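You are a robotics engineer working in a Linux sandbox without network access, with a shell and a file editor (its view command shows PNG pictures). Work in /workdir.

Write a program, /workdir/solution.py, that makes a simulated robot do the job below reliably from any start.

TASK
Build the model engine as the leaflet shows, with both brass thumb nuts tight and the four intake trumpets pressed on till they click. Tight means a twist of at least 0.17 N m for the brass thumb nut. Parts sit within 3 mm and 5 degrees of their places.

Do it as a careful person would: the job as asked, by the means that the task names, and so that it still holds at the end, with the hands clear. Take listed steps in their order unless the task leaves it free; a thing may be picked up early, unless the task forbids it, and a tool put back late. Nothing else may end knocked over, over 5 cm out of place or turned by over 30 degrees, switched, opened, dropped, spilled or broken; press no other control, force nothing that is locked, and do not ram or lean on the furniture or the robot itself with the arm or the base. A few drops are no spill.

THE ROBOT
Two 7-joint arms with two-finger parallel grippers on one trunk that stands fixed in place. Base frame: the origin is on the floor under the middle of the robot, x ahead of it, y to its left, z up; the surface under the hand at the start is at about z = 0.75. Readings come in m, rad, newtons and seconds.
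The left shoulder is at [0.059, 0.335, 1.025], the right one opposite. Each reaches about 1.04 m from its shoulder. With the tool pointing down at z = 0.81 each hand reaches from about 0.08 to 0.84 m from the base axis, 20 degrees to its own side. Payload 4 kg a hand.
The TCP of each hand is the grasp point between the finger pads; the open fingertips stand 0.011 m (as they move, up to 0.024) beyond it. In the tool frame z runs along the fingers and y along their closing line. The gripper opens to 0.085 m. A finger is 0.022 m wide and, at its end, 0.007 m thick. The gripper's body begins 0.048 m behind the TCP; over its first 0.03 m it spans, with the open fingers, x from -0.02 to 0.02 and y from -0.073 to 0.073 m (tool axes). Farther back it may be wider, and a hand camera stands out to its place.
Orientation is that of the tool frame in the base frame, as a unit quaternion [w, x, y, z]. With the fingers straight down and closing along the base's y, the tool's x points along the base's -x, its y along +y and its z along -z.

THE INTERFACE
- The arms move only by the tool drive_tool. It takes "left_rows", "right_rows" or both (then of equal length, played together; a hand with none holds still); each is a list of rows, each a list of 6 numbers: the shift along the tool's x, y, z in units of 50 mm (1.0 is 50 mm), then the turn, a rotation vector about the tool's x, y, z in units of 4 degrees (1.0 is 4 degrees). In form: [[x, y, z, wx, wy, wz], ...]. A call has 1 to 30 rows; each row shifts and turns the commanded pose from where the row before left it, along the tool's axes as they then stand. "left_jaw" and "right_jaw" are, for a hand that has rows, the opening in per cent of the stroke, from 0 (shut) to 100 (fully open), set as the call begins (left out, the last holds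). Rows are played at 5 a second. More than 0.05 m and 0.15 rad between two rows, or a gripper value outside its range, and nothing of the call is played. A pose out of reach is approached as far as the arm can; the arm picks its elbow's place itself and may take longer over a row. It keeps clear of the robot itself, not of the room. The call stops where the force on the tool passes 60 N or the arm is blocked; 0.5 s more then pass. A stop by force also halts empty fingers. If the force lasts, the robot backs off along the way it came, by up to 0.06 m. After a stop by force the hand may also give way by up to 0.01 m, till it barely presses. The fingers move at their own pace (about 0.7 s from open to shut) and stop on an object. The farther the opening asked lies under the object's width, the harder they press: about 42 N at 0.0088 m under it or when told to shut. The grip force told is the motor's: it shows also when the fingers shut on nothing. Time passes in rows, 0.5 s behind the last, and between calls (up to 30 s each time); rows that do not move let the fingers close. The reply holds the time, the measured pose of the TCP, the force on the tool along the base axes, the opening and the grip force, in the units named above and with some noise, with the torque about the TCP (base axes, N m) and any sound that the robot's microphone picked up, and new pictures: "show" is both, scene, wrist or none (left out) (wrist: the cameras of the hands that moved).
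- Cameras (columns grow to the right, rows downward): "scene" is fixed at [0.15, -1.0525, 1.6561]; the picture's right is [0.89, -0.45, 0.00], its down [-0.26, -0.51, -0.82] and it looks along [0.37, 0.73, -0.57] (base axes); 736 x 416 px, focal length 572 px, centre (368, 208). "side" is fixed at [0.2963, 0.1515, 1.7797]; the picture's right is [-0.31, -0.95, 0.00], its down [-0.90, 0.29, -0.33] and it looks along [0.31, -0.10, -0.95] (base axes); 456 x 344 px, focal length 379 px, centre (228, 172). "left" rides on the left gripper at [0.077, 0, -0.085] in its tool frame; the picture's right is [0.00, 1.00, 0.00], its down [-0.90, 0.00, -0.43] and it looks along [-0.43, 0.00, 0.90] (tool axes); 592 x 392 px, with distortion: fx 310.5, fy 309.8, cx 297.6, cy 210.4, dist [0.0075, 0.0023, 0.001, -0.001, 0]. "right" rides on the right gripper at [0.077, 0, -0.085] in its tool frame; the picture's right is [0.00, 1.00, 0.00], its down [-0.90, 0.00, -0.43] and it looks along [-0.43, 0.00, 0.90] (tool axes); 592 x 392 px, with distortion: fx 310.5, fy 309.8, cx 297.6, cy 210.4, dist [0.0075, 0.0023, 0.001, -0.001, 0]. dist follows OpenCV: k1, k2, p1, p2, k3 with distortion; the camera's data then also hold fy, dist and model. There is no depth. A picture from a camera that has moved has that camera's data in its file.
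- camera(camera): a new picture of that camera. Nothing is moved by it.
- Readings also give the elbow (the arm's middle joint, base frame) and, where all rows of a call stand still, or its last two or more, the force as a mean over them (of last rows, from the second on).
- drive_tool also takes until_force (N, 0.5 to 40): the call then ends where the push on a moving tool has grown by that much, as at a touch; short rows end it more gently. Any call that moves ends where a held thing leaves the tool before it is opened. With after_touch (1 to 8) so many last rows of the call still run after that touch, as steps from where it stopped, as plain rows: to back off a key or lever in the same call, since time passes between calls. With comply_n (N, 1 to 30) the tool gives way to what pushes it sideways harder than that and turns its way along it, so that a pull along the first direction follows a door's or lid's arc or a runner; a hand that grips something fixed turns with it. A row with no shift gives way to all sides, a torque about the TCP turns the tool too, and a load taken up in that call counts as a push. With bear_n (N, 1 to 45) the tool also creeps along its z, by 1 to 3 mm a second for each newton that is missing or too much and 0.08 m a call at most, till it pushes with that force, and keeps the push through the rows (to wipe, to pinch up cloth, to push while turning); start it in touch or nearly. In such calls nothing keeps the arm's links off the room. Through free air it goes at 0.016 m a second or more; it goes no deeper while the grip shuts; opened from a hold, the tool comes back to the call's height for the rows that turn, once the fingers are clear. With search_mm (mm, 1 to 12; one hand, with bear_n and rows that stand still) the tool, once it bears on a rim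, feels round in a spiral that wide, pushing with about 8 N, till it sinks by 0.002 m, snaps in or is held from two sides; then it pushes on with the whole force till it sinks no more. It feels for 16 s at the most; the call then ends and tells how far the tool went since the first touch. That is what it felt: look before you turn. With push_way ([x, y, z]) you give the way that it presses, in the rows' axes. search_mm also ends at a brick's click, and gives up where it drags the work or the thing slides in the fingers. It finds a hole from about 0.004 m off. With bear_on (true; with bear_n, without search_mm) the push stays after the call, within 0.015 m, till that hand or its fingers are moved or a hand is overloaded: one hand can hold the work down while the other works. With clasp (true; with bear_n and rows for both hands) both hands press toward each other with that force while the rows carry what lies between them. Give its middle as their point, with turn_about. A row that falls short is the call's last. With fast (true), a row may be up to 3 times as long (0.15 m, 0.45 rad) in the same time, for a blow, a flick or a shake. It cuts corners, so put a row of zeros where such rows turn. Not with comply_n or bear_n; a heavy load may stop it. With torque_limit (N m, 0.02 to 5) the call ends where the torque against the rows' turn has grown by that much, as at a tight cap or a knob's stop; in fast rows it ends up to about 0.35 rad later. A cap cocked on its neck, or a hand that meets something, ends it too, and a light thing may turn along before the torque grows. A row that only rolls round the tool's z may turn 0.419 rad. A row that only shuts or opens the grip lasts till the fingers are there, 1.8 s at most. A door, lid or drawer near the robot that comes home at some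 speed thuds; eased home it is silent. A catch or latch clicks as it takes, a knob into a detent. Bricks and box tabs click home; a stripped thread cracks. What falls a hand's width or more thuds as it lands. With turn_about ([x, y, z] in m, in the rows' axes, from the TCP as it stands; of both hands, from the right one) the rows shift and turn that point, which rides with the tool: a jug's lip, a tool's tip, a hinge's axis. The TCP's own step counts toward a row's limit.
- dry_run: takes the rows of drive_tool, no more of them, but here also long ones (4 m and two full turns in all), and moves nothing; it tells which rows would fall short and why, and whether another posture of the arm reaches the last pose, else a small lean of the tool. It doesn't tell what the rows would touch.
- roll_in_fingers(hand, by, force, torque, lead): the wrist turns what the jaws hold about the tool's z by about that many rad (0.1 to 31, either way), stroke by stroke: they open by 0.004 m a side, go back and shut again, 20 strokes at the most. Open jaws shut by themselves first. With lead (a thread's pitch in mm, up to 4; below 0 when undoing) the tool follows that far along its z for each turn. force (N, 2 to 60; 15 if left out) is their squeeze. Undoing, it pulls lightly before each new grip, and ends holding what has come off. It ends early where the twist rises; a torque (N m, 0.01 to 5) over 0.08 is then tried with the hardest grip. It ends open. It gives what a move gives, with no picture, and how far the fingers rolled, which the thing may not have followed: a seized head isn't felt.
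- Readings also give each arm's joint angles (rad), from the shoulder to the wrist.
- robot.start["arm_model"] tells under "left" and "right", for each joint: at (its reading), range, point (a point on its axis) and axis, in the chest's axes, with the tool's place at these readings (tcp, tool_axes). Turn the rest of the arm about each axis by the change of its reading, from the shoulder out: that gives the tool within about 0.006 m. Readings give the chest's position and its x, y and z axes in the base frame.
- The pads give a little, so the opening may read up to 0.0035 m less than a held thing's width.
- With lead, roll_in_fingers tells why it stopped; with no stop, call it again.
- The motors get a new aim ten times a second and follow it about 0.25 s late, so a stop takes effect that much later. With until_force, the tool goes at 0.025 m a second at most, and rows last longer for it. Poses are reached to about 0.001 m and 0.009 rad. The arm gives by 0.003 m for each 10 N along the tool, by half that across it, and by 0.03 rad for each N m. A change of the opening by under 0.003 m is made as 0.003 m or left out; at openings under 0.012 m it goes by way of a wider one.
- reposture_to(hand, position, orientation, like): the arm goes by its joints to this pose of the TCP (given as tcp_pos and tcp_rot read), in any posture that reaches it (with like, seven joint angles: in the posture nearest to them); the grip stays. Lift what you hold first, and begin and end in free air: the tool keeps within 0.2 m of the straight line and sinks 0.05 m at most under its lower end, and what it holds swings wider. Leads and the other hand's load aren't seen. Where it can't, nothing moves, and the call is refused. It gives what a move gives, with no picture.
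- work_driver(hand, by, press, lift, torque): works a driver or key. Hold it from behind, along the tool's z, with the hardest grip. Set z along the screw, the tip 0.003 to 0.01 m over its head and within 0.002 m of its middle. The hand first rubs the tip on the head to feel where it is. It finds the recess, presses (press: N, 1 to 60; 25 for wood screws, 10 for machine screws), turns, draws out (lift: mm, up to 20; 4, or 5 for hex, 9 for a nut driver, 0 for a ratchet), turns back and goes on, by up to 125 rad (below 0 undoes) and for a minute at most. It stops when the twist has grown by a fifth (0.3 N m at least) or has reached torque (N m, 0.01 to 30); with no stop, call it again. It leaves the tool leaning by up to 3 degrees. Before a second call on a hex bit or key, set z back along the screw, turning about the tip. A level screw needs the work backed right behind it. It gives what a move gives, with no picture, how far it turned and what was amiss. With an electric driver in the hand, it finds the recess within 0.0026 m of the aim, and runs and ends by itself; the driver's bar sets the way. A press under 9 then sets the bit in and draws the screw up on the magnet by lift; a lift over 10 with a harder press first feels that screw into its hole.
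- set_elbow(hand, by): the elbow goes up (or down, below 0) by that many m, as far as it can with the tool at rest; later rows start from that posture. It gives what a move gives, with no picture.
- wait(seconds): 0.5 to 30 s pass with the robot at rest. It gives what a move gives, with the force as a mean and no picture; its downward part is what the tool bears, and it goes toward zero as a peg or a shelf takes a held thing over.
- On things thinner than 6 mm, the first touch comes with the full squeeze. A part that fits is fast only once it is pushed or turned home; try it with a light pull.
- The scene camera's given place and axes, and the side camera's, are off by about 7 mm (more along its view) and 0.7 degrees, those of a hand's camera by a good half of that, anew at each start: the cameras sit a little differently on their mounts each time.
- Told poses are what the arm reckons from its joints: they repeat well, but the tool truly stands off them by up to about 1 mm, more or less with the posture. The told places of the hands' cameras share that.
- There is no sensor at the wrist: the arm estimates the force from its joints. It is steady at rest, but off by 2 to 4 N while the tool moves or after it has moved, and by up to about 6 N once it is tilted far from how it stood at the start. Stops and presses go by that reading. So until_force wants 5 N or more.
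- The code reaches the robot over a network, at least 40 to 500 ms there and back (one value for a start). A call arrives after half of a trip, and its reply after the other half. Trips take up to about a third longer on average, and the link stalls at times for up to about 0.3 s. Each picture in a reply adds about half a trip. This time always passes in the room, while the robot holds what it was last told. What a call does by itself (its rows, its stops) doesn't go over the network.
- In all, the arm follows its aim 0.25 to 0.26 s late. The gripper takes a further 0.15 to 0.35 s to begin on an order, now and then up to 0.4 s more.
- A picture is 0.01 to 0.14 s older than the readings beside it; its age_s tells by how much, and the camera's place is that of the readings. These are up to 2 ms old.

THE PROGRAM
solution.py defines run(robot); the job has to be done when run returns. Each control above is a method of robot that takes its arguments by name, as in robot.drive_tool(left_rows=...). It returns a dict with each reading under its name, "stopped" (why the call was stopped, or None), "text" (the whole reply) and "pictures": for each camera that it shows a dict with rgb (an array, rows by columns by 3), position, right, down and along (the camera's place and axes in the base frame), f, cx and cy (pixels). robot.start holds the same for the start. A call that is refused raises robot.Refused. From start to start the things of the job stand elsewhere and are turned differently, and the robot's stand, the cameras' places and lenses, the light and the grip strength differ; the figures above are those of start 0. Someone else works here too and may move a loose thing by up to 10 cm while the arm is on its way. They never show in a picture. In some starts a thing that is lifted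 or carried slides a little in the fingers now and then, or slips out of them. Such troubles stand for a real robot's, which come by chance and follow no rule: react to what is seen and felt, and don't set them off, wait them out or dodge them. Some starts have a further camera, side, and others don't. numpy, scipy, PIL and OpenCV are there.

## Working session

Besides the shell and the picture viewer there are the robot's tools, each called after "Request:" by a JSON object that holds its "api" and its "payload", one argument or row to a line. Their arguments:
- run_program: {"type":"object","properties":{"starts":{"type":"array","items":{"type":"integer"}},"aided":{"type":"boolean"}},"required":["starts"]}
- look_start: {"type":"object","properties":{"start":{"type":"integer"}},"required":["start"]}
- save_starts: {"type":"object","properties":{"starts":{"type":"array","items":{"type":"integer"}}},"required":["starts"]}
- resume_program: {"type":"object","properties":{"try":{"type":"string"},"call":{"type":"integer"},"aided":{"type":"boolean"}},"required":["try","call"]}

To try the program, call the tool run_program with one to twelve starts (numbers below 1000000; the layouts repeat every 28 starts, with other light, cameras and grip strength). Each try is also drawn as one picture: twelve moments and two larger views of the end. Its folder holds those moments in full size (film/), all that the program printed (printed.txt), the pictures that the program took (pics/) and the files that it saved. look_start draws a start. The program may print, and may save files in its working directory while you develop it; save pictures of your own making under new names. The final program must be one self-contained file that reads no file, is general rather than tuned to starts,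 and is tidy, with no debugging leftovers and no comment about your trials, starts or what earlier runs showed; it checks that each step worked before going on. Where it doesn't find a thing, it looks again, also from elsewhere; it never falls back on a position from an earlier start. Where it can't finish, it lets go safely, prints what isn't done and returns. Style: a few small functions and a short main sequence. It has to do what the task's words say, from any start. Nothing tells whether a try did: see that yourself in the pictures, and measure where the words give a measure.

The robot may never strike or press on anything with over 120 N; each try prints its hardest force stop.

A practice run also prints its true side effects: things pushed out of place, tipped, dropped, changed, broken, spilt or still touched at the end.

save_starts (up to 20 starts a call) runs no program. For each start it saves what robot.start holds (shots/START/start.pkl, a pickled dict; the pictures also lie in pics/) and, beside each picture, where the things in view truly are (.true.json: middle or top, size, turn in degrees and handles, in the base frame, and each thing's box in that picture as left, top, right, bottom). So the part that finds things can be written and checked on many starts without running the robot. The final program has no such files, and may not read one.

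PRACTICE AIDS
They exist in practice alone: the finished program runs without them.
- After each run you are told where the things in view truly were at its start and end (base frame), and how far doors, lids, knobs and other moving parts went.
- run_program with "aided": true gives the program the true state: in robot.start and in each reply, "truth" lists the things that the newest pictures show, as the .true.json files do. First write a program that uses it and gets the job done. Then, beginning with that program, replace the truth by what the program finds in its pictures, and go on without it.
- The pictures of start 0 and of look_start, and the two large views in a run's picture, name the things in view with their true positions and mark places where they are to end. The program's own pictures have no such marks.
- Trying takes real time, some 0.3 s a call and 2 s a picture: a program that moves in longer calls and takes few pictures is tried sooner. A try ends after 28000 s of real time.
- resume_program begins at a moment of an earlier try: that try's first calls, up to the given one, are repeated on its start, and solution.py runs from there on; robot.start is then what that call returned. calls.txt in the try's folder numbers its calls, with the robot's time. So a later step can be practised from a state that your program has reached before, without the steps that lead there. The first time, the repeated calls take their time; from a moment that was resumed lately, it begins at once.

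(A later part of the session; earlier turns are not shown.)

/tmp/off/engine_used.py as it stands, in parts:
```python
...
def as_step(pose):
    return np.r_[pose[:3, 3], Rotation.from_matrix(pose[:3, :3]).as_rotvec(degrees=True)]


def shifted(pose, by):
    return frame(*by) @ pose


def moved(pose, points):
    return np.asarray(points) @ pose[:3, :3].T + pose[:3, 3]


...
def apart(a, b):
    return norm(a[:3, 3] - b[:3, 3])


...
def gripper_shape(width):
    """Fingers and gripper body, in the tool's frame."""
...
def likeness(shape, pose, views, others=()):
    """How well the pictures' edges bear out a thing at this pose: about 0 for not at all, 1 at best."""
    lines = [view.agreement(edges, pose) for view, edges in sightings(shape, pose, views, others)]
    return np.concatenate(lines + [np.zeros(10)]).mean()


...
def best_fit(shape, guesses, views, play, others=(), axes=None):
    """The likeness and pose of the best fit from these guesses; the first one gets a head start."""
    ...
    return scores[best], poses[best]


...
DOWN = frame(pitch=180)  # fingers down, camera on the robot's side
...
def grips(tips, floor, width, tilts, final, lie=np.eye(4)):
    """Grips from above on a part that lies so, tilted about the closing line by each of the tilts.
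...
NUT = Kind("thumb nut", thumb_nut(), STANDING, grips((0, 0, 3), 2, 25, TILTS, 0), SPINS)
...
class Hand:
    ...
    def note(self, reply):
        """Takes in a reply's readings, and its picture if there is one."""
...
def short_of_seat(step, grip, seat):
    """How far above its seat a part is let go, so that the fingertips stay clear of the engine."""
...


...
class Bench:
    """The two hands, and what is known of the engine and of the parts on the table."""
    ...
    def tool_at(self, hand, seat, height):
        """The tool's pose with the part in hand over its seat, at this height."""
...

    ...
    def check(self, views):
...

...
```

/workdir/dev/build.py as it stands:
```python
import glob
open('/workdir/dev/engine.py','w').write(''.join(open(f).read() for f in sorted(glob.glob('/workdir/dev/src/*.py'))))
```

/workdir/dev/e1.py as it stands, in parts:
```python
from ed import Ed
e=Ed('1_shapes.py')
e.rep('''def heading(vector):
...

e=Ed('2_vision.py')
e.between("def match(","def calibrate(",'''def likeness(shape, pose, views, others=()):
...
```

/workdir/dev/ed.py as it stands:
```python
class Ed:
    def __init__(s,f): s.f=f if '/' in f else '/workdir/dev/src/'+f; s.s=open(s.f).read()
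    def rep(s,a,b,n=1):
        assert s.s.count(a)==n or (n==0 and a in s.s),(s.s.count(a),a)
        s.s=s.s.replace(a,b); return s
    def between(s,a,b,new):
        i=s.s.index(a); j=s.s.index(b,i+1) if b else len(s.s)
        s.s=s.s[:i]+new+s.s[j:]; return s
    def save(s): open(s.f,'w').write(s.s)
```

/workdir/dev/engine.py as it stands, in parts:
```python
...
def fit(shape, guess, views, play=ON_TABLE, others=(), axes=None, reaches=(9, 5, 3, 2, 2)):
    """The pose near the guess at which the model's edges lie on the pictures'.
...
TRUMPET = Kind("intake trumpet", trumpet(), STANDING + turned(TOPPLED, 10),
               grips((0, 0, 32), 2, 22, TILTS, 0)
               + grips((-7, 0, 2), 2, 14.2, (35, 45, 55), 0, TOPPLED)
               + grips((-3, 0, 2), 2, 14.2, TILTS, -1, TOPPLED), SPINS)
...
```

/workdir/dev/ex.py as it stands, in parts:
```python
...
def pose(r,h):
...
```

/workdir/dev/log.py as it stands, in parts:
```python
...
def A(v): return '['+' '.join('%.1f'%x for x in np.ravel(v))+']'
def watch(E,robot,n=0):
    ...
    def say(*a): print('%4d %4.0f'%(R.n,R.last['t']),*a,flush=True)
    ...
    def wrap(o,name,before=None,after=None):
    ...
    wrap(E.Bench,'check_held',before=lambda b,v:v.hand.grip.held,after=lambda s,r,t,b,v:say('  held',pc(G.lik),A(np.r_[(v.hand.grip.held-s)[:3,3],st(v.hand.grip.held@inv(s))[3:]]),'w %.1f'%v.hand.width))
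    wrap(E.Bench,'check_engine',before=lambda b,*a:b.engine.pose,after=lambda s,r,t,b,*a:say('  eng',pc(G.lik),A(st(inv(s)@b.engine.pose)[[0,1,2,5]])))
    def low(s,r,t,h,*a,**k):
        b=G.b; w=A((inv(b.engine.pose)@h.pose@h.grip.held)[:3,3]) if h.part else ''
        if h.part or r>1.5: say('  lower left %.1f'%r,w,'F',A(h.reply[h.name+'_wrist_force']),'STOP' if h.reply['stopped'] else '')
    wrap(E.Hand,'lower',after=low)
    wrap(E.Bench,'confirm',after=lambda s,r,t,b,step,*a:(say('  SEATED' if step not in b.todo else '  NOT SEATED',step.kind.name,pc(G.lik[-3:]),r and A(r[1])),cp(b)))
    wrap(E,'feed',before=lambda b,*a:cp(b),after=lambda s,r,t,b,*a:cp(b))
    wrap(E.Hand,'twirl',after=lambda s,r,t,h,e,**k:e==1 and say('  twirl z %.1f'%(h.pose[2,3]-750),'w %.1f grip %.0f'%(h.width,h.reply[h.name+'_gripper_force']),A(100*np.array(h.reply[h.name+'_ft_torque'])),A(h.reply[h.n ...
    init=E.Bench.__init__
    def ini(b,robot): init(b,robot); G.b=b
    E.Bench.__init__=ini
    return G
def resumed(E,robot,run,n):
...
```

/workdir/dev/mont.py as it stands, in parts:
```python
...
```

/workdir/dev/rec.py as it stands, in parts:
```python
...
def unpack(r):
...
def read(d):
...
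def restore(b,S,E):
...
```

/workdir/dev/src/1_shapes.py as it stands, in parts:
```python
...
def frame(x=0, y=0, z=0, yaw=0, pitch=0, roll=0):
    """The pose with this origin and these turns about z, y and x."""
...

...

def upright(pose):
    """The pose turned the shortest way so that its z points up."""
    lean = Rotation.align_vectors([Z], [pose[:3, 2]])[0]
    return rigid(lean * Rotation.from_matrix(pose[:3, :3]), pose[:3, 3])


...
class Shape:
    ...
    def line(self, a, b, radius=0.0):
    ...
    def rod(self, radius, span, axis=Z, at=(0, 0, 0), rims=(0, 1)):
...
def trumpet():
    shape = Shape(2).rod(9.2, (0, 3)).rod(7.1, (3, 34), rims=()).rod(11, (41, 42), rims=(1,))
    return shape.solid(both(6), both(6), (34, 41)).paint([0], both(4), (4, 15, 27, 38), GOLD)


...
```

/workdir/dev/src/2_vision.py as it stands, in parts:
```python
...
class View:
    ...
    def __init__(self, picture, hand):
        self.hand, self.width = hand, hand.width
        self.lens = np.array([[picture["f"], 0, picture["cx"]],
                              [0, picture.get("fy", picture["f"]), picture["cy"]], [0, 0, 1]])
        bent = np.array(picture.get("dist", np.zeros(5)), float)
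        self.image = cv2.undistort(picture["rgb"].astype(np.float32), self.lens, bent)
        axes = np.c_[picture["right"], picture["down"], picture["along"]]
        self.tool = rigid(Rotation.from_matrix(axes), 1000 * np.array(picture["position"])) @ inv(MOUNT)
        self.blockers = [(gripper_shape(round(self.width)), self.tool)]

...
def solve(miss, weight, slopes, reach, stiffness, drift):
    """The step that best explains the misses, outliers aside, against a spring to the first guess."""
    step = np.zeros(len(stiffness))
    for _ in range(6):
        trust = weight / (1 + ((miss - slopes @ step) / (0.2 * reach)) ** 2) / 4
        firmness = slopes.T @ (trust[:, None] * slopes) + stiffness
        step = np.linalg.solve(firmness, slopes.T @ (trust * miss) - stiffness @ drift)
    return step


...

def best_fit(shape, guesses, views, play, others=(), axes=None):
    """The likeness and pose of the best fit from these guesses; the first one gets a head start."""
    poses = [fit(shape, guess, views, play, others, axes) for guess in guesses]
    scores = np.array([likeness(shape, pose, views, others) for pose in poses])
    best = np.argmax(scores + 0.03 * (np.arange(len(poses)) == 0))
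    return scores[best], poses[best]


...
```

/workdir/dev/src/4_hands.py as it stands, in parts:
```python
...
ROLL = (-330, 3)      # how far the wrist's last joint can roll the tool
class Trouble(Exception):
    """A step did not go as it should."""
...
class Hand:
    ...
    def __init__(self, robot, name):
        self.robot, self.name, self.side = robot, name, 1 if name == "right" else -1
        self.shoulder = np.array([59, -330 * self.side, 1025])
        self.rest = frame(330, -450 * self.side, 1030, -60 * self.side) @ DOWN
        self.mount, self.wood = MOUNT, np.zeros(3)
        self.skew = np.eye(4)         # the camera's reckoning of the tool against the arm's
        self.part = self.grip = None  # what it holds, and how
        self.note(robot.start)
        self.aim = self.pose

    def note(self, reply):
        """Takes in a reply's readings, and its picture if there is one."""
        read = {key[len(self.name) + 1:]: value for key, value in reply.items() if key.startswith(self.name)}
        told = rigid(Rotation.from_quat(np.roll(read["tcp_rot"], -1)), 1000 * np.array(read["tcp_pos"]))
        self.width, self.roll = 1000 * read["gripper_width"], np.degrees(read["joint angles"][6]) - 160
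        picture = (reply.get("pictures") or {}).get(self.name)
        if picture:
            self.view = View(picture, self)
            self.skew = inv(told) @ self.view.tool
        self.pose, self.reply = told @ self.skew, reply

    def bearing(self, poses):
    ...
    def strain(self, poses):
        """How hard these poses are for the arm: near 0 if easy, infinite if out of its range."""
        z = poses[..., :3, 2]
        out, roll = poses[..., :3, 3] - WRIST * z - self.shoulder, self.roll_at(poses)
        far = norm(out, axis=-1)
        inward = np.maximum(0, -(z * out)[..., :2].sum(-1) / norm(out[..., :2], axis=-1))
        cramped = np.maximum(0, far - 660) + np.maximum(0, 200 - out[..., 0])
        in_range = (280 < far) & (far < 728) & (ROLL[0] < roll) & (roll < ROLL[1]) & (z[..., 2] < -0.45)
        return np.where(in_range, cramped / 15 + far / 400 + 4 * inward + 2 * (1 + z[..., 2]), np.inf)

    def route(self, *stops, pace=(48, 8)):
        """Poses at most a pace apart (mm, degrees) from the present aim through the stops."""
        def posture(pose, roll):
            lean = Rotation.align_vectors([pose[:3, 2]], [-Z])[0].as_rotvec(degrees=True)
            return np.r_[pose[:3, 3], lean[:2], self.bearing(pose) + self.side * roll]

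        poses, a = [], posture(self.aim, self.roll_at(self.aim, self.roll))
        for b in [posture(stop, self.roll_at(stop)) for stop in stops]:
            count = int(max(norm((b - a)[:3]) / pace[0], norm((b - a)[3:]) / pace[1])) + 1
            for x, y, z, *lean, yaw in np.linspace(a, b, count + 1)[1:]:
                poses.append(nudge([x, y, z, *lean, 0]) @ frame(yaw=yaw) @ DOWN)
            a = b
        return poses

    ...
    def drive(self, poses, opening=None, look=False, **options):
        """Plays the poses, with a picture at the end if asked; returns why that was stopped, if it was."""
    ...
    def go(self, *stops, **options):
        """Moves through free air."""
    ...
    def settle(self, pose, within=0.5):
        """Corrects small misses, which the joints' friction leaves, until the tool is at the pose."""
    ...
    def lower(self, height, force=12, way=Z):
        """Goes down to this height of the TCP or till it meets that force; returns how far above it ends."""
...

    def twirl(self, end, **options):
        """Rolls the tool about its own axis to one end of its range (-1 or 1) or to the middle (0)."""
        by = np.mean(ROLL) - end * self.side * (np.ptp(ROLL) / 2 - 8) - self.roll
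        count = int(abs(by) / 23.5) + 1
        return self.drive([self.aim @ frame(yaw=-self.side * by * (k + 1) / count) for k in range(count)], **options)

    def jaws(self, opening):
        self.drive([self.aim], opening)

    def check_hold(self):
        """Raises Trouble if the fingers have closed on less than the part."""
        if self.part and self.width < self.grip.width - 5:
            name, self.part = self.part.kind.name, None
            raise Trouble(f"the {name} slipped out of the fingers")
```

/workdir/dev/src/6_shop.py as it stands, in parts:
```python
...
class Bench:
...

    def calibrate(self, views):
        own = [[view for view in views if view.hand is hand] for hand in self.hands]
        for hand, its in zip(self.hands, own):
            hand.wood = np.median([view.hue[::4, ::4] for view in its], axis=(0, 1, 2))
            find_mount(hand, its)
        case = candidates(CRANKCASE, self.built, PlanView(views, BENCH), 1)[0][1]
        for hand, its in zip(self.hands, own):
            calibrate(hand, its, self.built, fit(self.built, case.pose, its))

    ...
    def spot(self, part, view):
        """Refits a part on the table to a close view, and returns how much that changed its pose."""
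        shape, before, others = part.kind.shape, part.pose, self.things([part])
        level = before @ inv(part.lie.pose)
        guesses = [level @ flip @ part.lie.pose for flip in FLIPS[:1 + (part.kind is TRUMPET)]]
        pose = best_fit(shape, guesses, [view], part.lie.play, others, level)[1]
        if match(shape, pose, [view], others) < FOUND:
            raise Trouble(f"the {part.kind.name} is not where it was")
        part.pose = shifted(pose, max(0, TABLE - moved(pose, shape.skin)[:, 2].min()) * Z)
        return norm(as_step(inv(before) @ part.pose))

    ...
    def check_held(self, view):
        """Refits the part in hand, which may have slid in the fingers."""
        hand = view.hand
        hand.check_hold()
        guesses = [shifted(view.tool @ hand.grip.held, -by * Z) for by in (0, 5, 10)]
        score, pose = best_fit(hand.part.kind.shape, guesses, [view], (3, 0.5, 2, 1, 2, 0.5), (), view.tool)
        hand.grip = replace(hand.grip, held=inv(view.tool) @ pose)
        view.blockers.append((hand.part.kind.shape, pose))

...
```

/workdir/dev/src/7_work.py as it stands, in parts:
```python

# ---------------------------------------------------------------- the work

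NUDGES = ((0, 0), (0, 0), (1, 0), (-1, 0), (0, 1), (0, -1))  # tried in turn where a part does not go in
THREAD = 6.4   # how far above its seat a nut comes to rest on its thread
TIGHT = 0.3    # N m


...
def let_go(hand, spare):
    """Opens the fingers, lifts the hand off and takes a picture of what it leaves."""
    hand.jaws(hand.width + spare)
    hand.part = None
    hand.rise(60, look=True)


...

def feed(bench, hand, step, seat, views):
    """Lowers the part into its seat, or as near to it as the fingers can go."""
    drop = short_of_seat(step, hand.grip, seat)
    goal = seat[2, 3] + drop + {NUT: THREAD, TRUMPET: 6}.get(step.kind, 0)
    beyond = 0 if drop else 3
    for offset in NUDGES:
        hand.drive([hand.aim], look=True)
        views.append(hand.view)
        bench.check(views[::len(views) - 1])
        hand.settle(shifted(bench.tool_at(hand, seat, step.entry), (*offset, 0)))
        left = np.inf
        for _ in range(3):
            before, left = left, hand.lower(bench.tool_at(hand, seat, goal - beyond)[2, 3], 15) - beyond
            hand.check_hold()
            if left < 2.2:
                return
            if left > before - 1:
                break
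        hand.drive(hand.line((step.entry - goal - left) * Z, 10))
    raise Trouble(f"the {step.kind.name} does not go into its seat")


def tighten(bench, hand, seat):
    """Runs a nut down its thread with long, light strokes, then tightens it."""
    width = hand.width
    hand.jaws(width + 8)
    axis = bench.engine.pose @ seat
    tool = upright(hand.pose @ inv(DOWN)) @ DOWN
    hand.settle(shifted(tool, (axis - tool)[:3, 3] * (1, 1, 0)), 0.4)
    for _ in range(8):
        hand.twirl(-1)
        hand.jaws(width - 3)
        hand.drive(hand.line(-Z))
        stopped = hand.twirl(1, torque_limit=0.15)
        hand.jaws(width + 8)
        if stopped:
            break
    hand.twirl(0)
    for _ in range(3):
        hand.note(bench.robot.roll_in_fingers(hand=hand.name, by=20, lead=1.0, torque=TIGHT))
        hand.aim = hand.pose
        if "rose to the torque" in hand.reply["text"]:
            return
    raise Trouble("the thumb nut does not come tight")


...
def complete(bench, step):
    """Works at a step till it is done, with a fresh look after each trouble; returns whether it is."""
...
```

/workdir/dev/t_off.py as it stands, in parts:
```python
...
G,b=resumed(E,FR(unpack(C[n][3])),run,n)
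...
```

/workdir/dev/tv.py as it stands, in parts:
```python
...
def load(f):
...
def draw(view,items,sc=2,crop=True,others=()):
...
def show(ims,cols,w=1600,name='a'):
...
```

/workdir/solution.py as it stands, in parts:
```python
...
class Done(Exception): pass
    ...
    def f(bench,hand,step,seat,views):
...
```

Request:
{"api": "resume_program", "payload": {
  "try": "010_start0",
  "call": 322,
  "aided": true
}}

```text
start 0: the program ran to its end; ended at 904 s after 108 calls; force stops 0; side effects: eng trumpet is still touched; picture: runs/013_start0/film.png
truly, at the start (base frame, m): engine crankcase middle [0.608, -0.101, 0.82], turned -86.0 degrees; crankshaft middle [0.742, -0.079, 0.775], turned -87.0 degrees; cylinder block middle [0.449, 0.158, 0.77], turned -156.0 degrees; cylinder liner middle [0.835, 0.236, 0.764], turned 45.0 degrees; cylinder liner middle [0.816, 0.186, 0.764], turned 139.0 degrees; cylinder liner middle [0.605, 0.067, 0.764], turned -81.0 degrees; cylinder liner middle [0.51, -0.11, 0.764], turned -155.0 degrees; cylinder head middle [0.604, -0.304, 0.767], turned -95.0 degrees; camshaft middle [0.755, -0.395, 0.757], turned -49.0 degrees; cam cover middle [0.715, 0.133, 0.762], turned -84.0 degrees; brass thumb nut middle [0.726, -0.218, 0.757], turned -43.0 degrees; brass thumb nut middle [0.45, -0.212, 0.757], turned 15.0 degrees; intake trumpet middle [0.48, 0.012, 0.76], turned -62.0 degrees; intake trumpet middle [0.727, -0.303, 0.76], turned 102.0 degrees; intake trumpet middle [0.673, -0.247, 0.76], turned 165.0 degrees; intake trumpet middle [0.796, -0.32, 0.76], turned 82.0 degrees
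truly, at the end (base frame, m): engine crankcase middle [0.607, -0.1, 0.82], turned -87.0 degrees; crankshaft middle [0.607, -0.101, 0.789], turned -87.0 degrees; cylinder block middle [0.607, -0.1, 0.814], turned 93.0 degrees; cylinder liner middle [0.609, -0.142, 0.82], turned -11.0 degrees; cylinder liner middle [0.608, -0.114, 0.82], turned 107.0 degrees; cylinder liner middle [0.606, -0.086, 0.82], turned -16.0 degrees; cylinder liner middle [0.605, -0.058, 0.82], turned -133.0 degrees; cylinder head middle [0.597, -0.101, 0.85], turned -87.0 degrees; cam cover middle [0.607, -0.1, 0.866], turned -87.0 degrees; brass thumb nut middle [0.601, -0.168, 0.885], turned -57.0 degrees; brass thumb nut middle [0.613, -0.032, 0.885], turned -45.0 degrees; intake trumpet middle [0.575, -0.058, 0.882], turned 108.0 degrees; intake trumpet middle [0.727, -0.303, 0.76], turned 102.0 degrees; intake trumpet middle [0.673, -0.247, 0.76], turned 165.0 degrees; intake trumpet middle [0.796, -0.32, 0.76], turned 82.0 degrees; wooden shaft rest middle [0.721, -0.081, 0.764], turned -87.0 degrees
0 0.0 -14.0] [-0.3 0.7 -0.9] stopped in row 9 (right hand): the torque grew by the amount
 367  617    TEXT: None | fingers rolled: 15.359 / strokes: 6
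 368  639    TEXT: the twist at the wrist rose to the torque asked for | fingers rolled: 0.297 / strokes: 2 / stopped: the twist at the wrist rose to the torque asked for
 370  642   eng 69 [-0.6 0.2 0.0 -0.1]
 370  642   SEATED thumb nut 66/66/38 [0.3 -0.3 1.0 0.0 0.1 0.0]
 371  642 PLAN thumb nut r cost 9 from [725.1 -217.7 -0.1] tilt 0 -> seat tilt 0 0.2s
 372  649   spot 67/67 m 67 [-0.2 -0.3 -0.0 0.0 0.0 -0.0]
 376  654   took w 25.1
 377  657   held 68/68/33 [0.4 -0.1 0.1 -0.2 0.4 -0.0] w 25.1
 377  657   eng 59 [0.3 -0.2 0.6 0.1]
 379  659   lower left 0.3 [67.9 -9.6 144.3] F [-1.5 0.4 -1.9] 
 380  660   held 64/64/29 [-0.0 0.0 0.1 -0.1 0.2 0.0] w 25.1
 380  660   eng 61 [0.1 0.0 0.2 -0.0]
 385  665   lower left 3.3 [68.0 -9.9 134.4] F [0.1 0.1 5.5] 
 390  676   twirl z 156.8 w 24.3 grip 19 [-11.0 20.0 1.0] [-1.0 -2.0 -1.3] None
 395  685    TEXT: stopped in row 2 (right hand): the torque grew by the amount asked; the commanded pose is now the measured one | 
 395  685   twirl z 157.3 w 24.3 grip 20 [3.0 -1.0 -5.0] [0.1 0.3 -0.2] stopped in row 2 (right hand): the torque grew by the amount
 398  752    TEXT: None | fingers rolled: 16.232 / strokes: 6
 399  812    TEXT: None | fingers rolled: 12.566 / strokes: 5
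 400  849    TEXT: the twist at the wrist rose to the torque asked for | fingers rolled: 3.368 / strokes: 4 / stopped: the twist at the wrist rose to the torque asked for
 402  852   eng 72 [-0.1 0.1 -0.5 -0.0]
 402  852   SEATED thumb nut 67/67/67 [0.0 0.0 1.1 0.1 0.0 -0.0]
 403  852 PLAN intake trumpet r cost 21 from [498.0 23.0 9.1] tilt 45 -> stage0 [400.0 -60.0] tilt 43 0.5s
 404  857   spot 65/42/65 m 65 [0.1 0.3 1.1 0.1 0.0 -0.0]
 409  864   took w 14.0
 410  870   held 70/24/5 [-0.5 0.1 -0.1 0.0 0.2 -0.0] w 14.0
 412  873   lower left 2.0 [-50.9 -203.1 0.4] F [1.1 0.3 1.9] STOP
 415  876 PLAN intake trumpet r cost 4 from [400.0 -60.0 0.0] tilt 0 -> seat tilt 0 0.3s
 417  886   spot 59/59/59 m 56 [0.1 -0.8 0.0 0.0 0.0 -0.0]
 421  892   took w 21.6
 422  895   held 64/67/38 [0.2 0.1 0.0 0.1 -0.0 0.0] w 21.6
 422  895   eng 65 [0.5 -0.4 -0.0 -0.1]
 424  898   lower left 0.2 [-41.9 -29.1 131.9] F [0.3 0.4 0.2] 
 425  899   held 59/66/25 [-1.8 0.0 4.1 -0.3 1.0 -0.0] w 21.6
 425  899   eng 66 [0.1 0.0 0.0 -0.0]
 430  904   lower left -0.0 [-42.4 -28.4 106.7] F [-0.6 0.9 0.7] 
 430  904 done
```

```bash
cat /workdir/runs/013*/printed.txt
```

```text
 323  463 PLAN thumb nut r cost 7 from [448.8 -211.7 -0.1] tilt 0 -> seat tilt 0 0.3s
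 324  468   spot 70/70 m 70 [0.1 -0.5 0.0 -0.0 0.0 0.0]
 328  474   took w 25.1
 329  477   held 68/67/17 [0.3 0.1 -0.1 0.2 0.2 -0.0] w 25.1
 329  477   eng 64 [0.6 0.3 -0.7 -0.0]
 331  479   lower left -0.5 [-68.4 9.6 143.5] F [0.4 0.0 -1.7] 
 332  480   held 69/67/16 [0.1 -0.0 -0.0 0.1 0.2 -0.0] w 25.1
 332  480   eng 64 [0.1 -0.3 -0.2 -0.0]
 335  483   lower left 2.8 [-68.0 9.4 133.9] F [-0.3 -1.0 5.0] 
 344  497   twirl z 159.1 w 24.3 grip 20 [9.0 2.0 12.0] [-0.2 -0.4 -0.3] None
 349  510   twirl z 157.9 w 24.8 grip 19 [-6.0 -2.0 -7.0] [-0.5 0.0 0.3] None
 354  525   twirl z 156.3 w 24.8 grip 19 [-26.0 -2.0 -7.0] [0.5 0.5 -0.5] None
 359  539   twirl z 155.4 w 24.8 grip 20 [6.0 -27.0 3.0] [-0.5 0.2 0.6] None
 364  552    TEXT: stopped in row 9 (right hand): the torque grew by the amount asked; the commanded pose is now the measured one | 
 364  552   twirl z 154.4 w 24.8 grip 20 [-26.0 0.0 -14.0] [-0.3 0.7 -0.9] stopped in row 9 (right hand): the torque grew by the amount
 367  617    TEXT: None | fingers rolled: 15.359 / strokes: 6
 368  639    TEXT: the twist at the wrist rose to the torque asked for | fingers rolled: 0.297 / strokes: 2 / stopped: the twist at the wrist rose to the torque asked for
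 370  642   eng 69 [-0.6 0.2 0.0 -0.1]
 370  642   SEATED thumb nut 66/66/38 [0.3 -0.3 1.0 0.0 0.1 0.0]
 371  642 PLAN thumb nut r cost 9 from [725.1 -217.7 -0.1] tilt 0 -> seat tilt 0 0.2s
 372  649   spot 67/67 m 67 [-0.2 -0.3 -0.0 0.0 0.0 -0.0]
 376  654   took w 25.1
 377  657   held 68/68/33 [0.4 -0.1 0.1 -0.2 0.4 -0.0] w 25.1
 377  657   eng 59 [0.3 -0.2 0.6 0.1]
 379  659   lower left 0.3 [67.9 -9.6 144.3] F [-1.5 0.4 -1.9] 
 380  660   held 64/64/29 [-0.0 0.0 0.1 -0.1 0.2 0.0] w 25.1
 380  660   eng 61 [0.1 0.0 0.2 -0.0]
 385  665   lower left 3.3 [68.0 -9.9 134.4] F [0.1 0.1 5.5] 
 390  676   twirl z 156.8 w 24.3 grip 19 [-11.0 20.0 1.0] [-1.0 -2.0 -1.3] None
 395  685    TEXT: stopped in row 2 (right hand): the torque grew by the amount asked; the commanded pose is now the measured one | 
 395  685   twirl z 157.3 w 24.3 grip 20 [3.0 -1.0 -5.0] [0.1 0.3 -0.2] stopped in row 2 (right hand): the torque grew by the amount
 398  752    TEXT: None | fingers rolled: 16.232 / strokes: 6
 399  812    TEXT: None | fingers rolled: 12.566 / strokes: 5
 400  849    TEXT: the twist at the wrist rose to the torque asked for | fingers rolled: 3.368 / strokes: 4 / stopped: the twist at the wrist rose to the torque asked for
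 402  852   eng 72 [-0.1 0.1 -0.5 -0.0]
 402  852   SEATED thumb nut 67/67/67 [0.0 0.0 1.1 0.1 0.0 -0.0]
 403  852 PLAN intake trumpet r cost 21 from [498.0 23.0 9.1] tilt 45 -> stage0 [400.0 -60.0] tilt 43 0.5s
 404  857   spot 65/42/65 m 65 [0.1 0.3 1.1 0.1 0.0 -0.0]
 409  864   took w 14.0
 410  870   held 70/24/5 [-0.5 0.1 -0.1 0.0 0.2 -0.0] w 14.0
 412  873   lower left 2.0 [-50.9 -203.1 0.4] F [1.1 0.3 1.9] STOP
 415  876 PLAN intake trumpet r cost 4 from [400.0 -60.0 0.0] tilt 0 -> seat tilt 0 0.3s
 417  886   spot 59/59/59 m 56 [0.1 -0.8 0.0 0.0 0.0 -0.0]
 421  892   took w 21.6
 422  895   held 64/67/38 [0.2 0.1 0.0 0.1 -0.0 0.0] w 21.6
 422  895   eng 65 [0.5 -0.4 -0.0 -0.1]
 424  898   lower left 0.2 [-41.9 -29.1 131.9] F [0.3 0.4 0.2] 
 425  899   held 59/66/25 [-1.8 0.0 4.1 -0.3 1.0 -0.0] w 21.6
 425  899   eng 66 [0.1 0.0 0.0 -0.0]
 430  904   lower left -0.0 [-42.4 -28.4 106.7] F [-0.6 0.9 0.7] 
 430  904 done
```

```bash
cd /workdir/dev; cat > ov.py <<'EOF'
"""offline: bench and view at a recorded call"""
from tv import *
from rec import *
class FR:
    def __init__(s,start): s.start=start
_C={}
def calls(run):
    d=glob.glob('/workdir/runs/%s*'%run)[0]
    if d not in _C: _C.clear(); _C[d]={c[0]:c for c in read(d)}
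    return d,_C[d]
def bench_at(run,n,state=None):
    d,C=calls(run); ns=sorted(int(f.split('_')[-1][:-4]) for f in glob.glob(d+'/state_*.pkl'))
    k=state or max([m for m in ns if m<=n] or ns[:1]); r=unpack(C[n][3]); b=Bench(FR(r)); restore(b,pickle.load(open(d+'/state_%d.pkl'%k,'rb')),E)
    for h in b.hands: h.view=None; h.note(r)
    return b,([h.view for h in b.hands if h.view]+[None])[0]
def truth(run,n,name): return [t for t in calls(run)[1][n][3].get('truth',[]) if name in t['name']]
EOF
cat > t1.py <<'EOF'
from ov import *
ims=[]
for n in (404,410,417,422,425):
    b,v=bench_at('013',n,424 if n>420 else None); h=v.hand
    print(n,[(t['centre'],t['tilt']) for t in truth('013',n,'trumpet')][:1])
    if n>420: p=v.tool@TRUMPET.grips[0].held; p=v.tool@h.grip.held
    elif n==410:
        p=best_fit(TRUMPET.shape,[v.tool@g.held for g in TRUMPET.grips[14:20]],[v],(3,.5,2,1,2,.5))[1]
    else: p=min(b.loose,key=lambda q:apart(q.pose,v.tool)).pose; p=fit(TRUMPET.shape,p,[v])
    print(moved(p,21*Z))
    ims.append(draw(v,[(TRUMPET.shape,p)],4))
show(ims,5,1600)
EOF
python t1.py
```

```text
404 [([0.48, 0.012, 0.76], 88)]
[479.44  12.54 755.52]
410 [([0.4, -0.059, 0.805], 1)]
[398.51 -59.06 805.5 ]
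417 [([0.402, -0.06, 0.771], 0)]
[400.77 -60.05 770.99]
422 [([0.577, -0.06, 0.92], 0)]
[575.99 -59.62 919.59]
425 [([0.576, -0.06, 0.902], 0)]
[574.58 -59.85 902.23]
```

View /workdir/view/a.png

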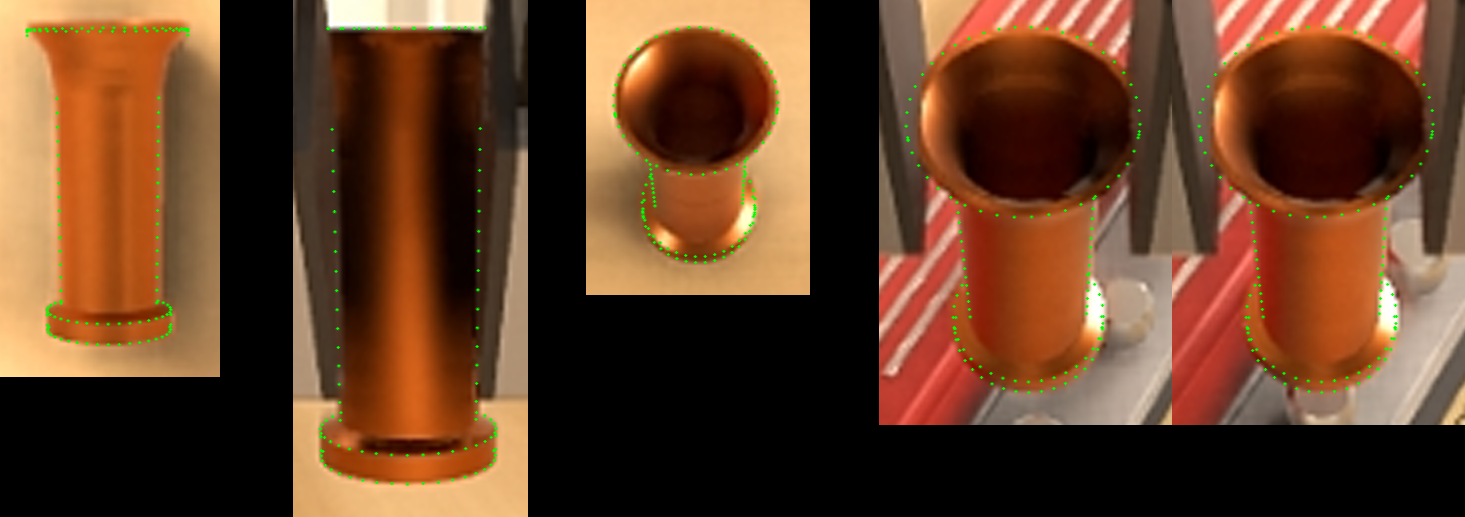

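```bash
cd /workdir/dev; cat > t1.py <<'EOF'
from ov import *
for n,st,kind in ((329,331,NUT),(332,331,NUT),(377,379,NUT),(422,424,TRUMPET),(425,424,TRUMPET)):
    b,v=bench_at('013',n,st); h=v.hand
    for dw in (0,2,3,4):
        v.blockers=[(gripper_shape(round(v.width-dw)),v.tool)]
        o=[]
        for play in ((30,.5,30,1,2,.5),(.6,.5,3,1,2,.5)):
            p=fit(kind.shape,v.tool@h.grip.held,[v],play,(),v.tool); H=inv(v.tool)@p
            o+=[H[:3,3],as_step(H@inv(kind.grips[0].held if H[0,0]*kind.grips[0].held[0,0]>0 else kind.grips[1].held))[3:],'%.2f'%likeness(kind.shape,p,[v])]
        print(n,dw,*o)
    print(kind.grips[0].held[:3,3])
EOF
python t1.py; ls /workdir/runs/013*
```

```text
329 0 [-0.32  0.04 26.93] [0.16 0.52 0.22] 0.69 [-0.4   0.05 27.04] [0.16 0.48 0.22] 0.69
329 2 [-0.46  0.08 27.1 ] [0.12 0.45 0.22] 0.66 [-0.43  0.08 27.08] [0.12 0.46 0.22] 0.66
329 3 [-0.45  0.09 27.1 ] [0.12 0.45 0.22] 0.63 [-0.43  0.09 27.07] [0.12 0.46 0.22] 0.63
329 4 [-0.48  0.1  27.11] [0.12 0.42 0.22] 0.62 [-0.43  0.09 27.07] [0.12 0.45 0.22] 0.63
[ 0.    0.   27.07]
332 0 [-0.35  0.04 27.  ] [0.17 0.56 0.22] 0.69 [-0.4   0.04 27.06] [0.16 0.5  0.22] 0.69
332 2 [-0.47  0.07 27.13] [0.13 0.46 0.22] 0.66 [-0.44  0.07 27.1 ] [0.13 0.5  0.22] 0.66
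332 3 [-0.49  0.08 27.17] [0.13 0.47 0.22] 0.64 [-0.44  0.08 27.1 ] [0.13 0.5  0.22] 0.64
332 4 [-0.46  0.09 27.08] [0.13 0.4  0.22] 0.63 [-0.44  0.08 27.11] [0.14 0.5  0.22] 0.63
[ 0.    0.   27.07]
377 0 [-0.18 -0.06 26.93] [-0.2   0.36 -0.03] 0.68 [-0.2  -0.06 26.96] [-0.19  0.35 -0.03] 0.68
377 2 [-0.21 -0.12 26.99] [-0.16  0.36 -0.03] 0.63 [-0.21 -0.12 26.98] [-0.16  0.35 -0.03] 0.63
377 3 [-0.05 -0.13 26.77] [-0.13  0.41 -0.03] 0.62 [-0.18 -0.12 26.92] [-0.13  0.32 -0.03] 0.63
377 4 [-0.01 -0.12 26.69] [-0.12  0.4  -0.03] 0.60 [-0.18 -0.11 26.9 ] [-0.12  0.29 -0.03] 0.61
[ 0.    0.   27.07]
422 0 [-1.7   0.13 59.53] [ 0.15  0.32 -0.19] 0.68 [-0.41  0.11 56.66] [ 0.52 -0.74 -0.19] 0.66
422 2 [-1.47  0.14 59.05] [ 0.15  0.19 -0.19] 0.66 [-0.25  0.13 56.19] [ 0.05 -0.27 -0.19] 0.65
422 3 [-1.49  0.13 59.07] [ 0.16  0.19 -0.19] 0.66 [-0.23  0.13 56.12] [ 0.05 -0.28 -0.19] 0.65
422 4 [-1.46  0.13 59.01] [ 0.15  0.2  -0.19] 0.65 [-0.21  0.13 56.07] [ 0.02 -0.3  -0.19] 0.66
[ 0.    0.   56.24]
425 0 [-1.85  0.16 59.81] [-0.06  0.46 -0.19] 0.65 [-0.34  0.15 56.43] [ 0.12 -0.38 -0.19] 0.62
425 2 [-1.68  0.16 59.44] [-0.07  0.3  -0.19] 0.65 [-0.26  0.13 56.17] [-0.07 -0.37 -0.19] 0.64
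425 3 [-0.13  0.13 55.91] [-0.1  -0.43 -0.19] 0.63 [-0.25  0.13 56.14] [-0.12 -0.37 -0.19] 0.63
425 4 [-0.14  0.13 55.94] [-0.07 -0.41 -0.19] 0.63 [-0.26  0.14 56.16] [-0.07 -0.36 -0.19] 0.63
[ 0.    0.   56.24]
calls.pkl
calls.txt
engine_used.py
film
film.png
pics
printed.txt
solution.py
state_322.pkl
state_331.pkl
state_335.pkl
state_370.pkl
state_379.pkl
state_385.pkl
state_402.pkl
state_414.pkl
state_424.pkl
state_430.pkl
```

```bash
cd /workdir/dev; python - <<'EOF'
from ed import Ed
Ed('1_shapes.py').rep("rod(9.2, (0, 3)).rod(7.1, (3, 34), rims=()).rod(11, (41, 42), rims=(1,))","rod(9.1, (0, 3)).rod(7, (3, 34), rims=()).rod(10.8, (41, 42), rims=(1,))").save()
Ed('2_vision.py').rep("gripper_shape(round(self.width)), self.tool","gripper_shape(round(self.width - 2)), self.tool").between("def best_fit(","def calibrate(",'''def best_fit(shape, guesses, views, play, others=(), axes=None, lead=0.12):
    """The likeness and pose of the best fit from these guesses, of which the first has a lead."""
    poses = [fit(shape, guess, views, play, others, axes) for guess in guesses]
    scores = np.array([likeness(shape, pose, views, others) for pose in poses])
    best = np.argmax(scores + lead * (np.arange(len(poses)) == 0))
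    return scores[best], poses[best]


''').save()
Ed('6_shop.py').rep("(3, 0.5, 2, 1, 2, 0.5), (), view.tool)","(0.7, 0.5, 2, 1, 2, 0.5), (), view.tool)").rep("others, level)[1]","others, level, 0)[1]").save()
Ed('4_hands.py').between("    def twirl(","    def jaws(","").save()
Ed('7_work.py').between("def tighten(","    for _ in range(3):\n        hand.note(",'''def tighten(bench, hand, seat):
    """Runs a nut down its thread and tightens it."""
    hand.jaws(hand.width + 8)
    axis = frame(*(bench.engine.pose @ seat)[:2, 3], hand.pose[2, 3])
    tool = axis @ frame(yaw=hand.bearing(axis) + hand.side * np.mean(ROLL)) @ DOWN
    hand.go(tool)
    hand.settle(tool)
''').rep("    for _ in range(3):\n        hand.note(","    for _ in range(6):\n        hand.note(").save()
e=Ed('1_shapes.py'); e.between("def upright(","# ------","").save()
Ed('/workdir/dev/log.py').between("    wrap(E.Hand,'twirl'","    init=E","").save()
EOF
python t1.py | tail -10; cd ..;  cat > solution.py <<'EOF'
import sys; sys.path.insert(0,'/workdir/dev')
from log import *
class Done(Exception): pass
def run(robot):
    E=load(); G,b=resumed(E,robot,'010_start0',322)
    b.todo=b.todo[2:]
    feed=E.feed
    def f(bench,hand,step,seat,views):
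        feed(bench,hand,step,seat,views)
        def tell(): 
            G.say(A((E.inv(b.engine.pose)@hand.pose@hand.grip.held)[:3,3]),'aim %.1f'%(hand.aim[2,3]-hand.pose[2,3]),A(hand.reply[hand.name+'_wrist_force']),'w %.1f'%hand.width)
        for k in range(14):
            hand.drive(hand.line(-1.2*E.Z)); tell()
            if hand.reply[hand.name+'_wrist_force'][2]>36: break
        hand.drive([hand.aim],look=True); G.say([(t['centre'],t['tilt']) for t in G.R.truth if 'trumpet' in t['name']])
        hand.aim=hand.aim@E.frame(z=0)
        hand.drive(hand.line((hand.pose[2,3]-hand.aim[2,3])*E.Z)); tell()
        for k in range(3):
            hand.drive(hand.line(1.2*E.Z)); tell()
        hand.drive([hand.aim],look=True); G.say([(t['centre'],t['tilt']) for t in G.R.truth if 'trumpet' in t['name']])
    E.feed=f
    E.complete(b,b.todo[0])
    G.say([(t['centre'],t['tilt']) for t in G.R.truth if 'trumpet' in t['name']])
EOF
```

```text
422 0 [-1.12  0.1  58.53] [ 0.04  0.1  -0.19] 0.71 [-0.43  0.13 57.15] [ 0.17 -0.28 -0.19] 0.68
422 2 [-0.91  0.11 58.06] [ 0.08 -0.06 -0.19] 0.71 [-0.4   0.12 57.05] [ 0.13 -0.32 -0.19] 0.68
422 3 [-0.8   0.12 57.81] [ 0.1  -0.15 -0.19] 0.71 [-0.39  0.12 57.02] [ 0.14 -0.32 -0.19] 0.68
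422 4 [ 0.67  0.11 54.45] [ 0.02 -0.73 -0.19] 0.64 [-0.39  0.12 57.  ] [ 0.14 -0.36 -0.19] 0.68
[ 0.    0.   56.24]
425 0 [-1.14  0.14 58.42] [-0.04 -0.06 -0.19] 0.68 [-0.36  0.15 56.75] [ 0.05 -0.33 -0.19] 0.65
425 2 [-1.05  0.15 58.22] [-0.02 -0.11 -0.19] 0.68 [-0.31  0.14 56.6 ] [ 0.06 -0.39 -0.19] 0.66
425 3 [-0.97  0.15 58.06] [-0.02 -0.17 -0.19] 0.68 [-0.23  0.15 56.32] [ 0.03 -0.45 -0.19] 0.66
425 4 [ 0.48  0.12 54.81] [-0.11 -0.77 -0.19] 0.65 [-0.22  0.16 56.3 ] [ 0.06 -0.44 -0.19] 0.65
[ 0.    0.   56.24]
```

Request:
{"api": "resume_program", "payload": {
  "try": "010_start0",
  "call": 322,
  "aided": true
}}

```text
start 0: the program ran to its end; ended at 541 s after 50 calls; force stops 0; side effects: none; picture: runs/014_start0/film.png
truly, at the start (base frame, m): engine crankcase middle [0.608, -0.101, 0.82], turned -86.0 degrees; crankshaft middle [0.742, -0.079, 0.775], turned -87.0 degrees; cylinder block middle [0.449, 0.158, 0.77], turned -156.0 degrees; cylinder liner middle [0.835, 0.236, 0.764], turned 45.0 degrees; cylinder liner middle [0.816, 0.186, 0.764], turned 139.0 degrees; cylinder liner middle [0.605, 0.067, 0.764], turned -81.0 degrees; cylinder liner middle [0.51, -0.11, 0.764], turned -155.0 degrees; cylinder head middle [0.604, -0.304, 0.767], turned -95.0 degrees; camshaft middle [0.755, -0.395, 0.757], turned -49.0 degrees; cam cover middle [0.715, 0.133, 0.762], turned -84.0 degrees; brass thumb nut middle [0.726, -0.218, 0.757], turned -43.0 degrees; brass thumb nut middle [0.45, -0.212, 0.757], turned 15.0 degrees; intake trumpet middle [0.48, 0.012, 0.76], turned -62.0 degrees; intake trumpet middle [0.727, -0.303, 0.76], turned 102.0 degrees; intake trumpet middle [0.673, -0.247, 0.76], turned 165.0 degrees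; intake trumpet middle [0.796, -0.32, 0.76], turned 82.0 degrees
truly, at the end (base frame, m): engine crankcase middle [0.607, -0.1, 0.82], turned -87.0 degrees; crankshaft middle [0.607, -0.101, 0.789], turned -87.0 degrees; cylinder block middle [0.607, -0.1, 0.814], turned 93.0 degrees; cylinder head middle [0.596, -0.1, 0.851], turned -87.0 degrees; cam cover middle [0.607, -0.1, 0.866], turned -87.0 degrees; brass thumb nut middle [0.726, -0.218, 0.757], turned -43.0 degrees; brass thumb nut middle [0.45, -0.212, 0.757], turned 15.0 degrees; intake trumpet middle [0.575, -0.06, 0.875], turned -72.0 degrees; intake trumpet middle [0.727, -0.303, 0.76], turned 102.0 degrees; intake trumpet middle [0.673, -0.247, 0.76], turned 165.0 degrees; intake trumpet middle [0.796, -0.32, 0.76], turned 82.0 degrees; wooden shaft rest middle [0.721, -0.081, 0.764], turned -87.0 degrees; racing seat middle [0.52, 0.38, 0.766], turned -90.0 degrees; engine leaflet middle [0.888, -0.059, 0.883], turned -88.0 degrees; nose cone middle [0.58, 0.348, 0.762], turned -90.0 degrees; low front wing middle [0.65, 0.285, 0.758], turned -90.0 degrees
 323  463 PLAN intake trumpet r cost 21 from [498.0 23.0 9.1] tilt 45 -> stage0 [400.0 -60.0] tilt 43 0.4s
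 324  468   spot 68/43/68 m 68 [0.1 0.0 1.1 -0.3 0.0 0.0]
 328  474   took w 14.0
 329  480   held 69/12/-12 [-0.3 0.0 0.3 0.1 0.6 -0.0] w 14.0
 331  483   lower left 2.1 [-51.8 -203.7 0.1] F [0.7 -0.4 4.5] 
 334  486 PLAN intake trumpet r cost 4 from [400.0 -60.0 0.0] tilt 0 -> seat tilt 0 0.2s
 336  497   spot 53/51/53 m 51 [0.8 0.8 0.0 0.0 -0.0 0.0]
 340  502   took w 21.6
 342  511   held 65/65/24 [0.2 0.3 0.3 -0.4 0.3 -0.0] w 21.6
 342  511   eng 68 [0.1 0.2 -0.3 -0.1]
 344  514   lower left -0.9 [-41.8 -29.3 130.8] F [-0.2 1.5 -0.1] 
 345  514   held 67/66/20 [0.1 0.3 -0.3 0.2 1.1 -0.0] w 21.6
 345  514   eng 69 [0.1 -0.0 -0.4 -0.0]
 350  520   lower left -0.7 [-41.7 -29.3 106.0] F [1.0 1.2 0.9] 
 351  521 [-41.9 -28.9 105.6] aim -1.3 [0.7 1.4 3.0] w 21.6
 352  522 [-41.9 -28.9 105.6] aim -2.5 [0.3 1.2 4.6] w 21.6
 353  523 [-42.0 -28.9 105.5] aim -3.6 [-0.3 1.0 6.3] w 21.6
 354  523 [-41.6 -28.9 105.4] aim -4.7 [-0.8 0.8 7.8] w 21.6
 355  524 [-41.6 -28.9 105.4] aim -5.9 [-1.1 0.5 9.3] w 21.6
 356  525 [-41.6 -28.9 105.3] aim -7.0 [-1.4 0.3 10.6] w 21.6
 357  526 [-41.7 -28.9 105.2] aim -8.1 [-1.9 0.2 12.1] w 21.6
 358  527 [-41.7 -29.0 105.1] aim -9.2 [-2.4 0.0 13.7] w 21.6
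 359  528 [-41.9 -28.9 104.6] aim -9.9 [-2.5 0.0 14.5] w 21.6
 360  528    TEXT: None | heard: snap
 360  528 [-42.4 -27.7 104.0] aim -10.5 [-1.2 0.0 14.7] w 21.6
 361  529 [-42.4 -27.7 104.0] aim -11.7 [-1.5 -0.3 16.9] w 21.6
 362  530 [-42.4 -27.7 104.0] aim -12.9 [-1.8 -0.5 18.4] w 21.6
 363  531 [-42.4 -27.7 104.0] aim -14.1 [-2.3 -0.8 19.9] w 21.6
 364  532 [-42.4 -27.7 103.9] aim -15.2 [-2.6 -1.0 21.4] w 21.6
 365  533 [([0.576, -0.06, 0.875], 3), ([0.727, -0.303, 0.76], 88), ([0.673, -0.247, 0.76], 88), ([0.796, -0.32, 0.76], 88)]
 366  534 [-42.3 -28.1 104.5] aim -0.6 [3.7 2.1 -0.3] w 21.6
 367  535 [-42.4 -28.0 104.5] aim 0.6 [4.1 2.3 -1.0] w 21.6
 368  536 [-42.5 -28.2 105.2] aim 1.1 [4.3 2.6 -2.1] w 21.6
 369  536 [-42.4 -28.1 105.6] aim 1.9 [4.2 3.4 -3.5] w 21.6
 370  537 [([0.577, -0.06, 0.877], 2), ([0.727, -0.303, 0.76], 88), ([0.673, -0.247, 0.76], 88), ([0.796, -0.32, 0.76], 88)]
 372  541   eng 72 [0.2 -0.2 0.3 0.1]
 372  541   SEATED intake trumpet 67/67/67 [-0.4 0.1 1.5 0.0 -0.3 -0.0]
 372  541 [([0.575, -0.06, 0.875], 0), ([0.727, -0.303, 0.76], 88), ([0.673, -0.247, 0.76], 88), ([0.796, -0.32, 0.76], 88)]
```

```bash
cd /workdir/dev
python - <<'EOF'
from ed import Ed
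e=Ed('4_hands.py')
e.rep("pace=(48, 8)","pace=(48, 7.2)")
e.rep("cramped / 15 + far / 400 + 4 * inward + 2 * (1 + z[..., 2]), np.inf)","cost, np.inf)")
e.rep("        in_range = (280","        cost = cramped / 15 + far / 400 + 4 * inward + 2 * (1 + z[..., 2]) + abs(roll + 110) / 200\n        in_range = (280")
e.rep('''    def jaws(self, opening):
        self.drive([self.aim], opening)
''','''    def jaws(self, opening):
        self.drive([self.aim], opening)

    def ease(self):
        """Takes off the push with which the tool bears on something."""
        if self.pose[2, 3] > self.aim[2, 3] + 1.5:
            self.drive(self.line((self.pose[2, 3] - self.aim[2, 3]) * Z))
''')
e.rep('''        self.pose, self.reply = told @ self.skew, reply
''','''        self.pose, self.reply, self.push = told @ self.skew, reply, read["wrist_force"][2]
        self.clicked |= any(sound in reply["text"] for sound in ("snap", "click"))
''')
e.rep("        self.note(robot.start)","        self.clicked = False\n        self.note(robot.start)")
e.save()
e=Ed('7_work.py')
e.rep('''THREAD = 6.4   # how far above its seat a nut comes to rest on its thread
TIGHT = 0.3    # N m
''','''PROUD = {NUT: 6.4, TRUMPET: 2}  # how far above its seat a part rests before it is turned or pressed home
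TIGHT = 0.3                     # N m
''')
e.rep('''    hand.jaws(hand.width + spare)
''','''    hand.ease()
    hand.jaws(hand.width + spare)
''')
e.between("def feed(","def tighten(",'''def sink(hand, height):
    """Lowers the part in hand for as long as it yields; returns how far above the TCP's height it ends."""
    left = np.inf
    for _ in range(4):
        before, left = left, hand.lower(height, 15)
        hand.check_hold()
        if left < 5 or left > before - 1:
            break
    return left


def press(hand):
    """Pushes the trumpet in hand down till it clicks; returns whether it did."""
    for _ in range(9):
        if hand.clicked or hand.push > 36:
            break
        hand.drive(hand.line(-3.5 * Z, 2))
    hand.ease()
    return hand.clicked


def feed(bench, hand, step, seat, views):
    """Lowers the part into its seat, or as near to it as the fingers can go."""
    drop = short_of_seat(step, hand.grip, seat)
    goal, beyond = seat[2, 3] + drop + PROUD.get(step.kind, 0), 0 if drop else 3
    for offset in NUDGES:
        hand.drive([hand.aim], look=True)
        bench.check(views + [hand.view])
        hand.settle(shifted(bench.tool_at(hand, seat, step.entry), (*offset, 0)))
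        hand.clicked = False
        left = sink(hand, bench.tool_at(hand, seat, goal - beyond)[2, 3]) - beyond
        if left < 2.5 and (step.kind is not TRUMPET or press(hand)):
            return
        hand.ease()
        hand.drive(hand.line((step.entry - goal - left) * Z, 8))
    hand.grip = replace(hand.grip, final=False)
    raise Trouble(f"the {step.kind.name} does not go into its seat")


''')
e.rep("    hand.jaws(hand.width + 8)\n    axis","    hand.ease()\n    hand.jaws(hand.width + 8)\n    axis")
e.save()
EOF
python build.py; cd ..; cat > solution.py <<'EOF'
import sys; sys.path.insert(0,'/workdir/dev')
from log import *
def run(robot):
    E=load(); G=watch(E,robot); E.run(G.R)
EOF
cd dev; python t_off.py 010_start0 322 | tail -3; python - <<'EOF'
import pickle
print(pickle.load(open('/workdir/shots/0/start.pkl','rb'))['text'][:100])
EOF
```

```text
 333  463 PLAN intake trumpet r cost 38 from [773.5 -316.1 8.9] tilt 20 -> stage1 [460.0 -21.0] tilt 20 0.1s
 334  463 PLAN intake trumpet l cost 23 from [460.0 -21.0 9.2] tilt 45 -> stage0 [500.0 100.0] tilt 43 0.2s
 335  463 PLAN intake trumpet r cost 6 from [500.0 100.0 0.0] tilt 0 -> seat tilt 0 0.1s
t: 0.0
left_tcp_pos: [0.5059, 0.1986, 1.0159]
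left_tcp_rot: [0.0, -0.002, 1.0, 0.0]
left_wrist_force
```

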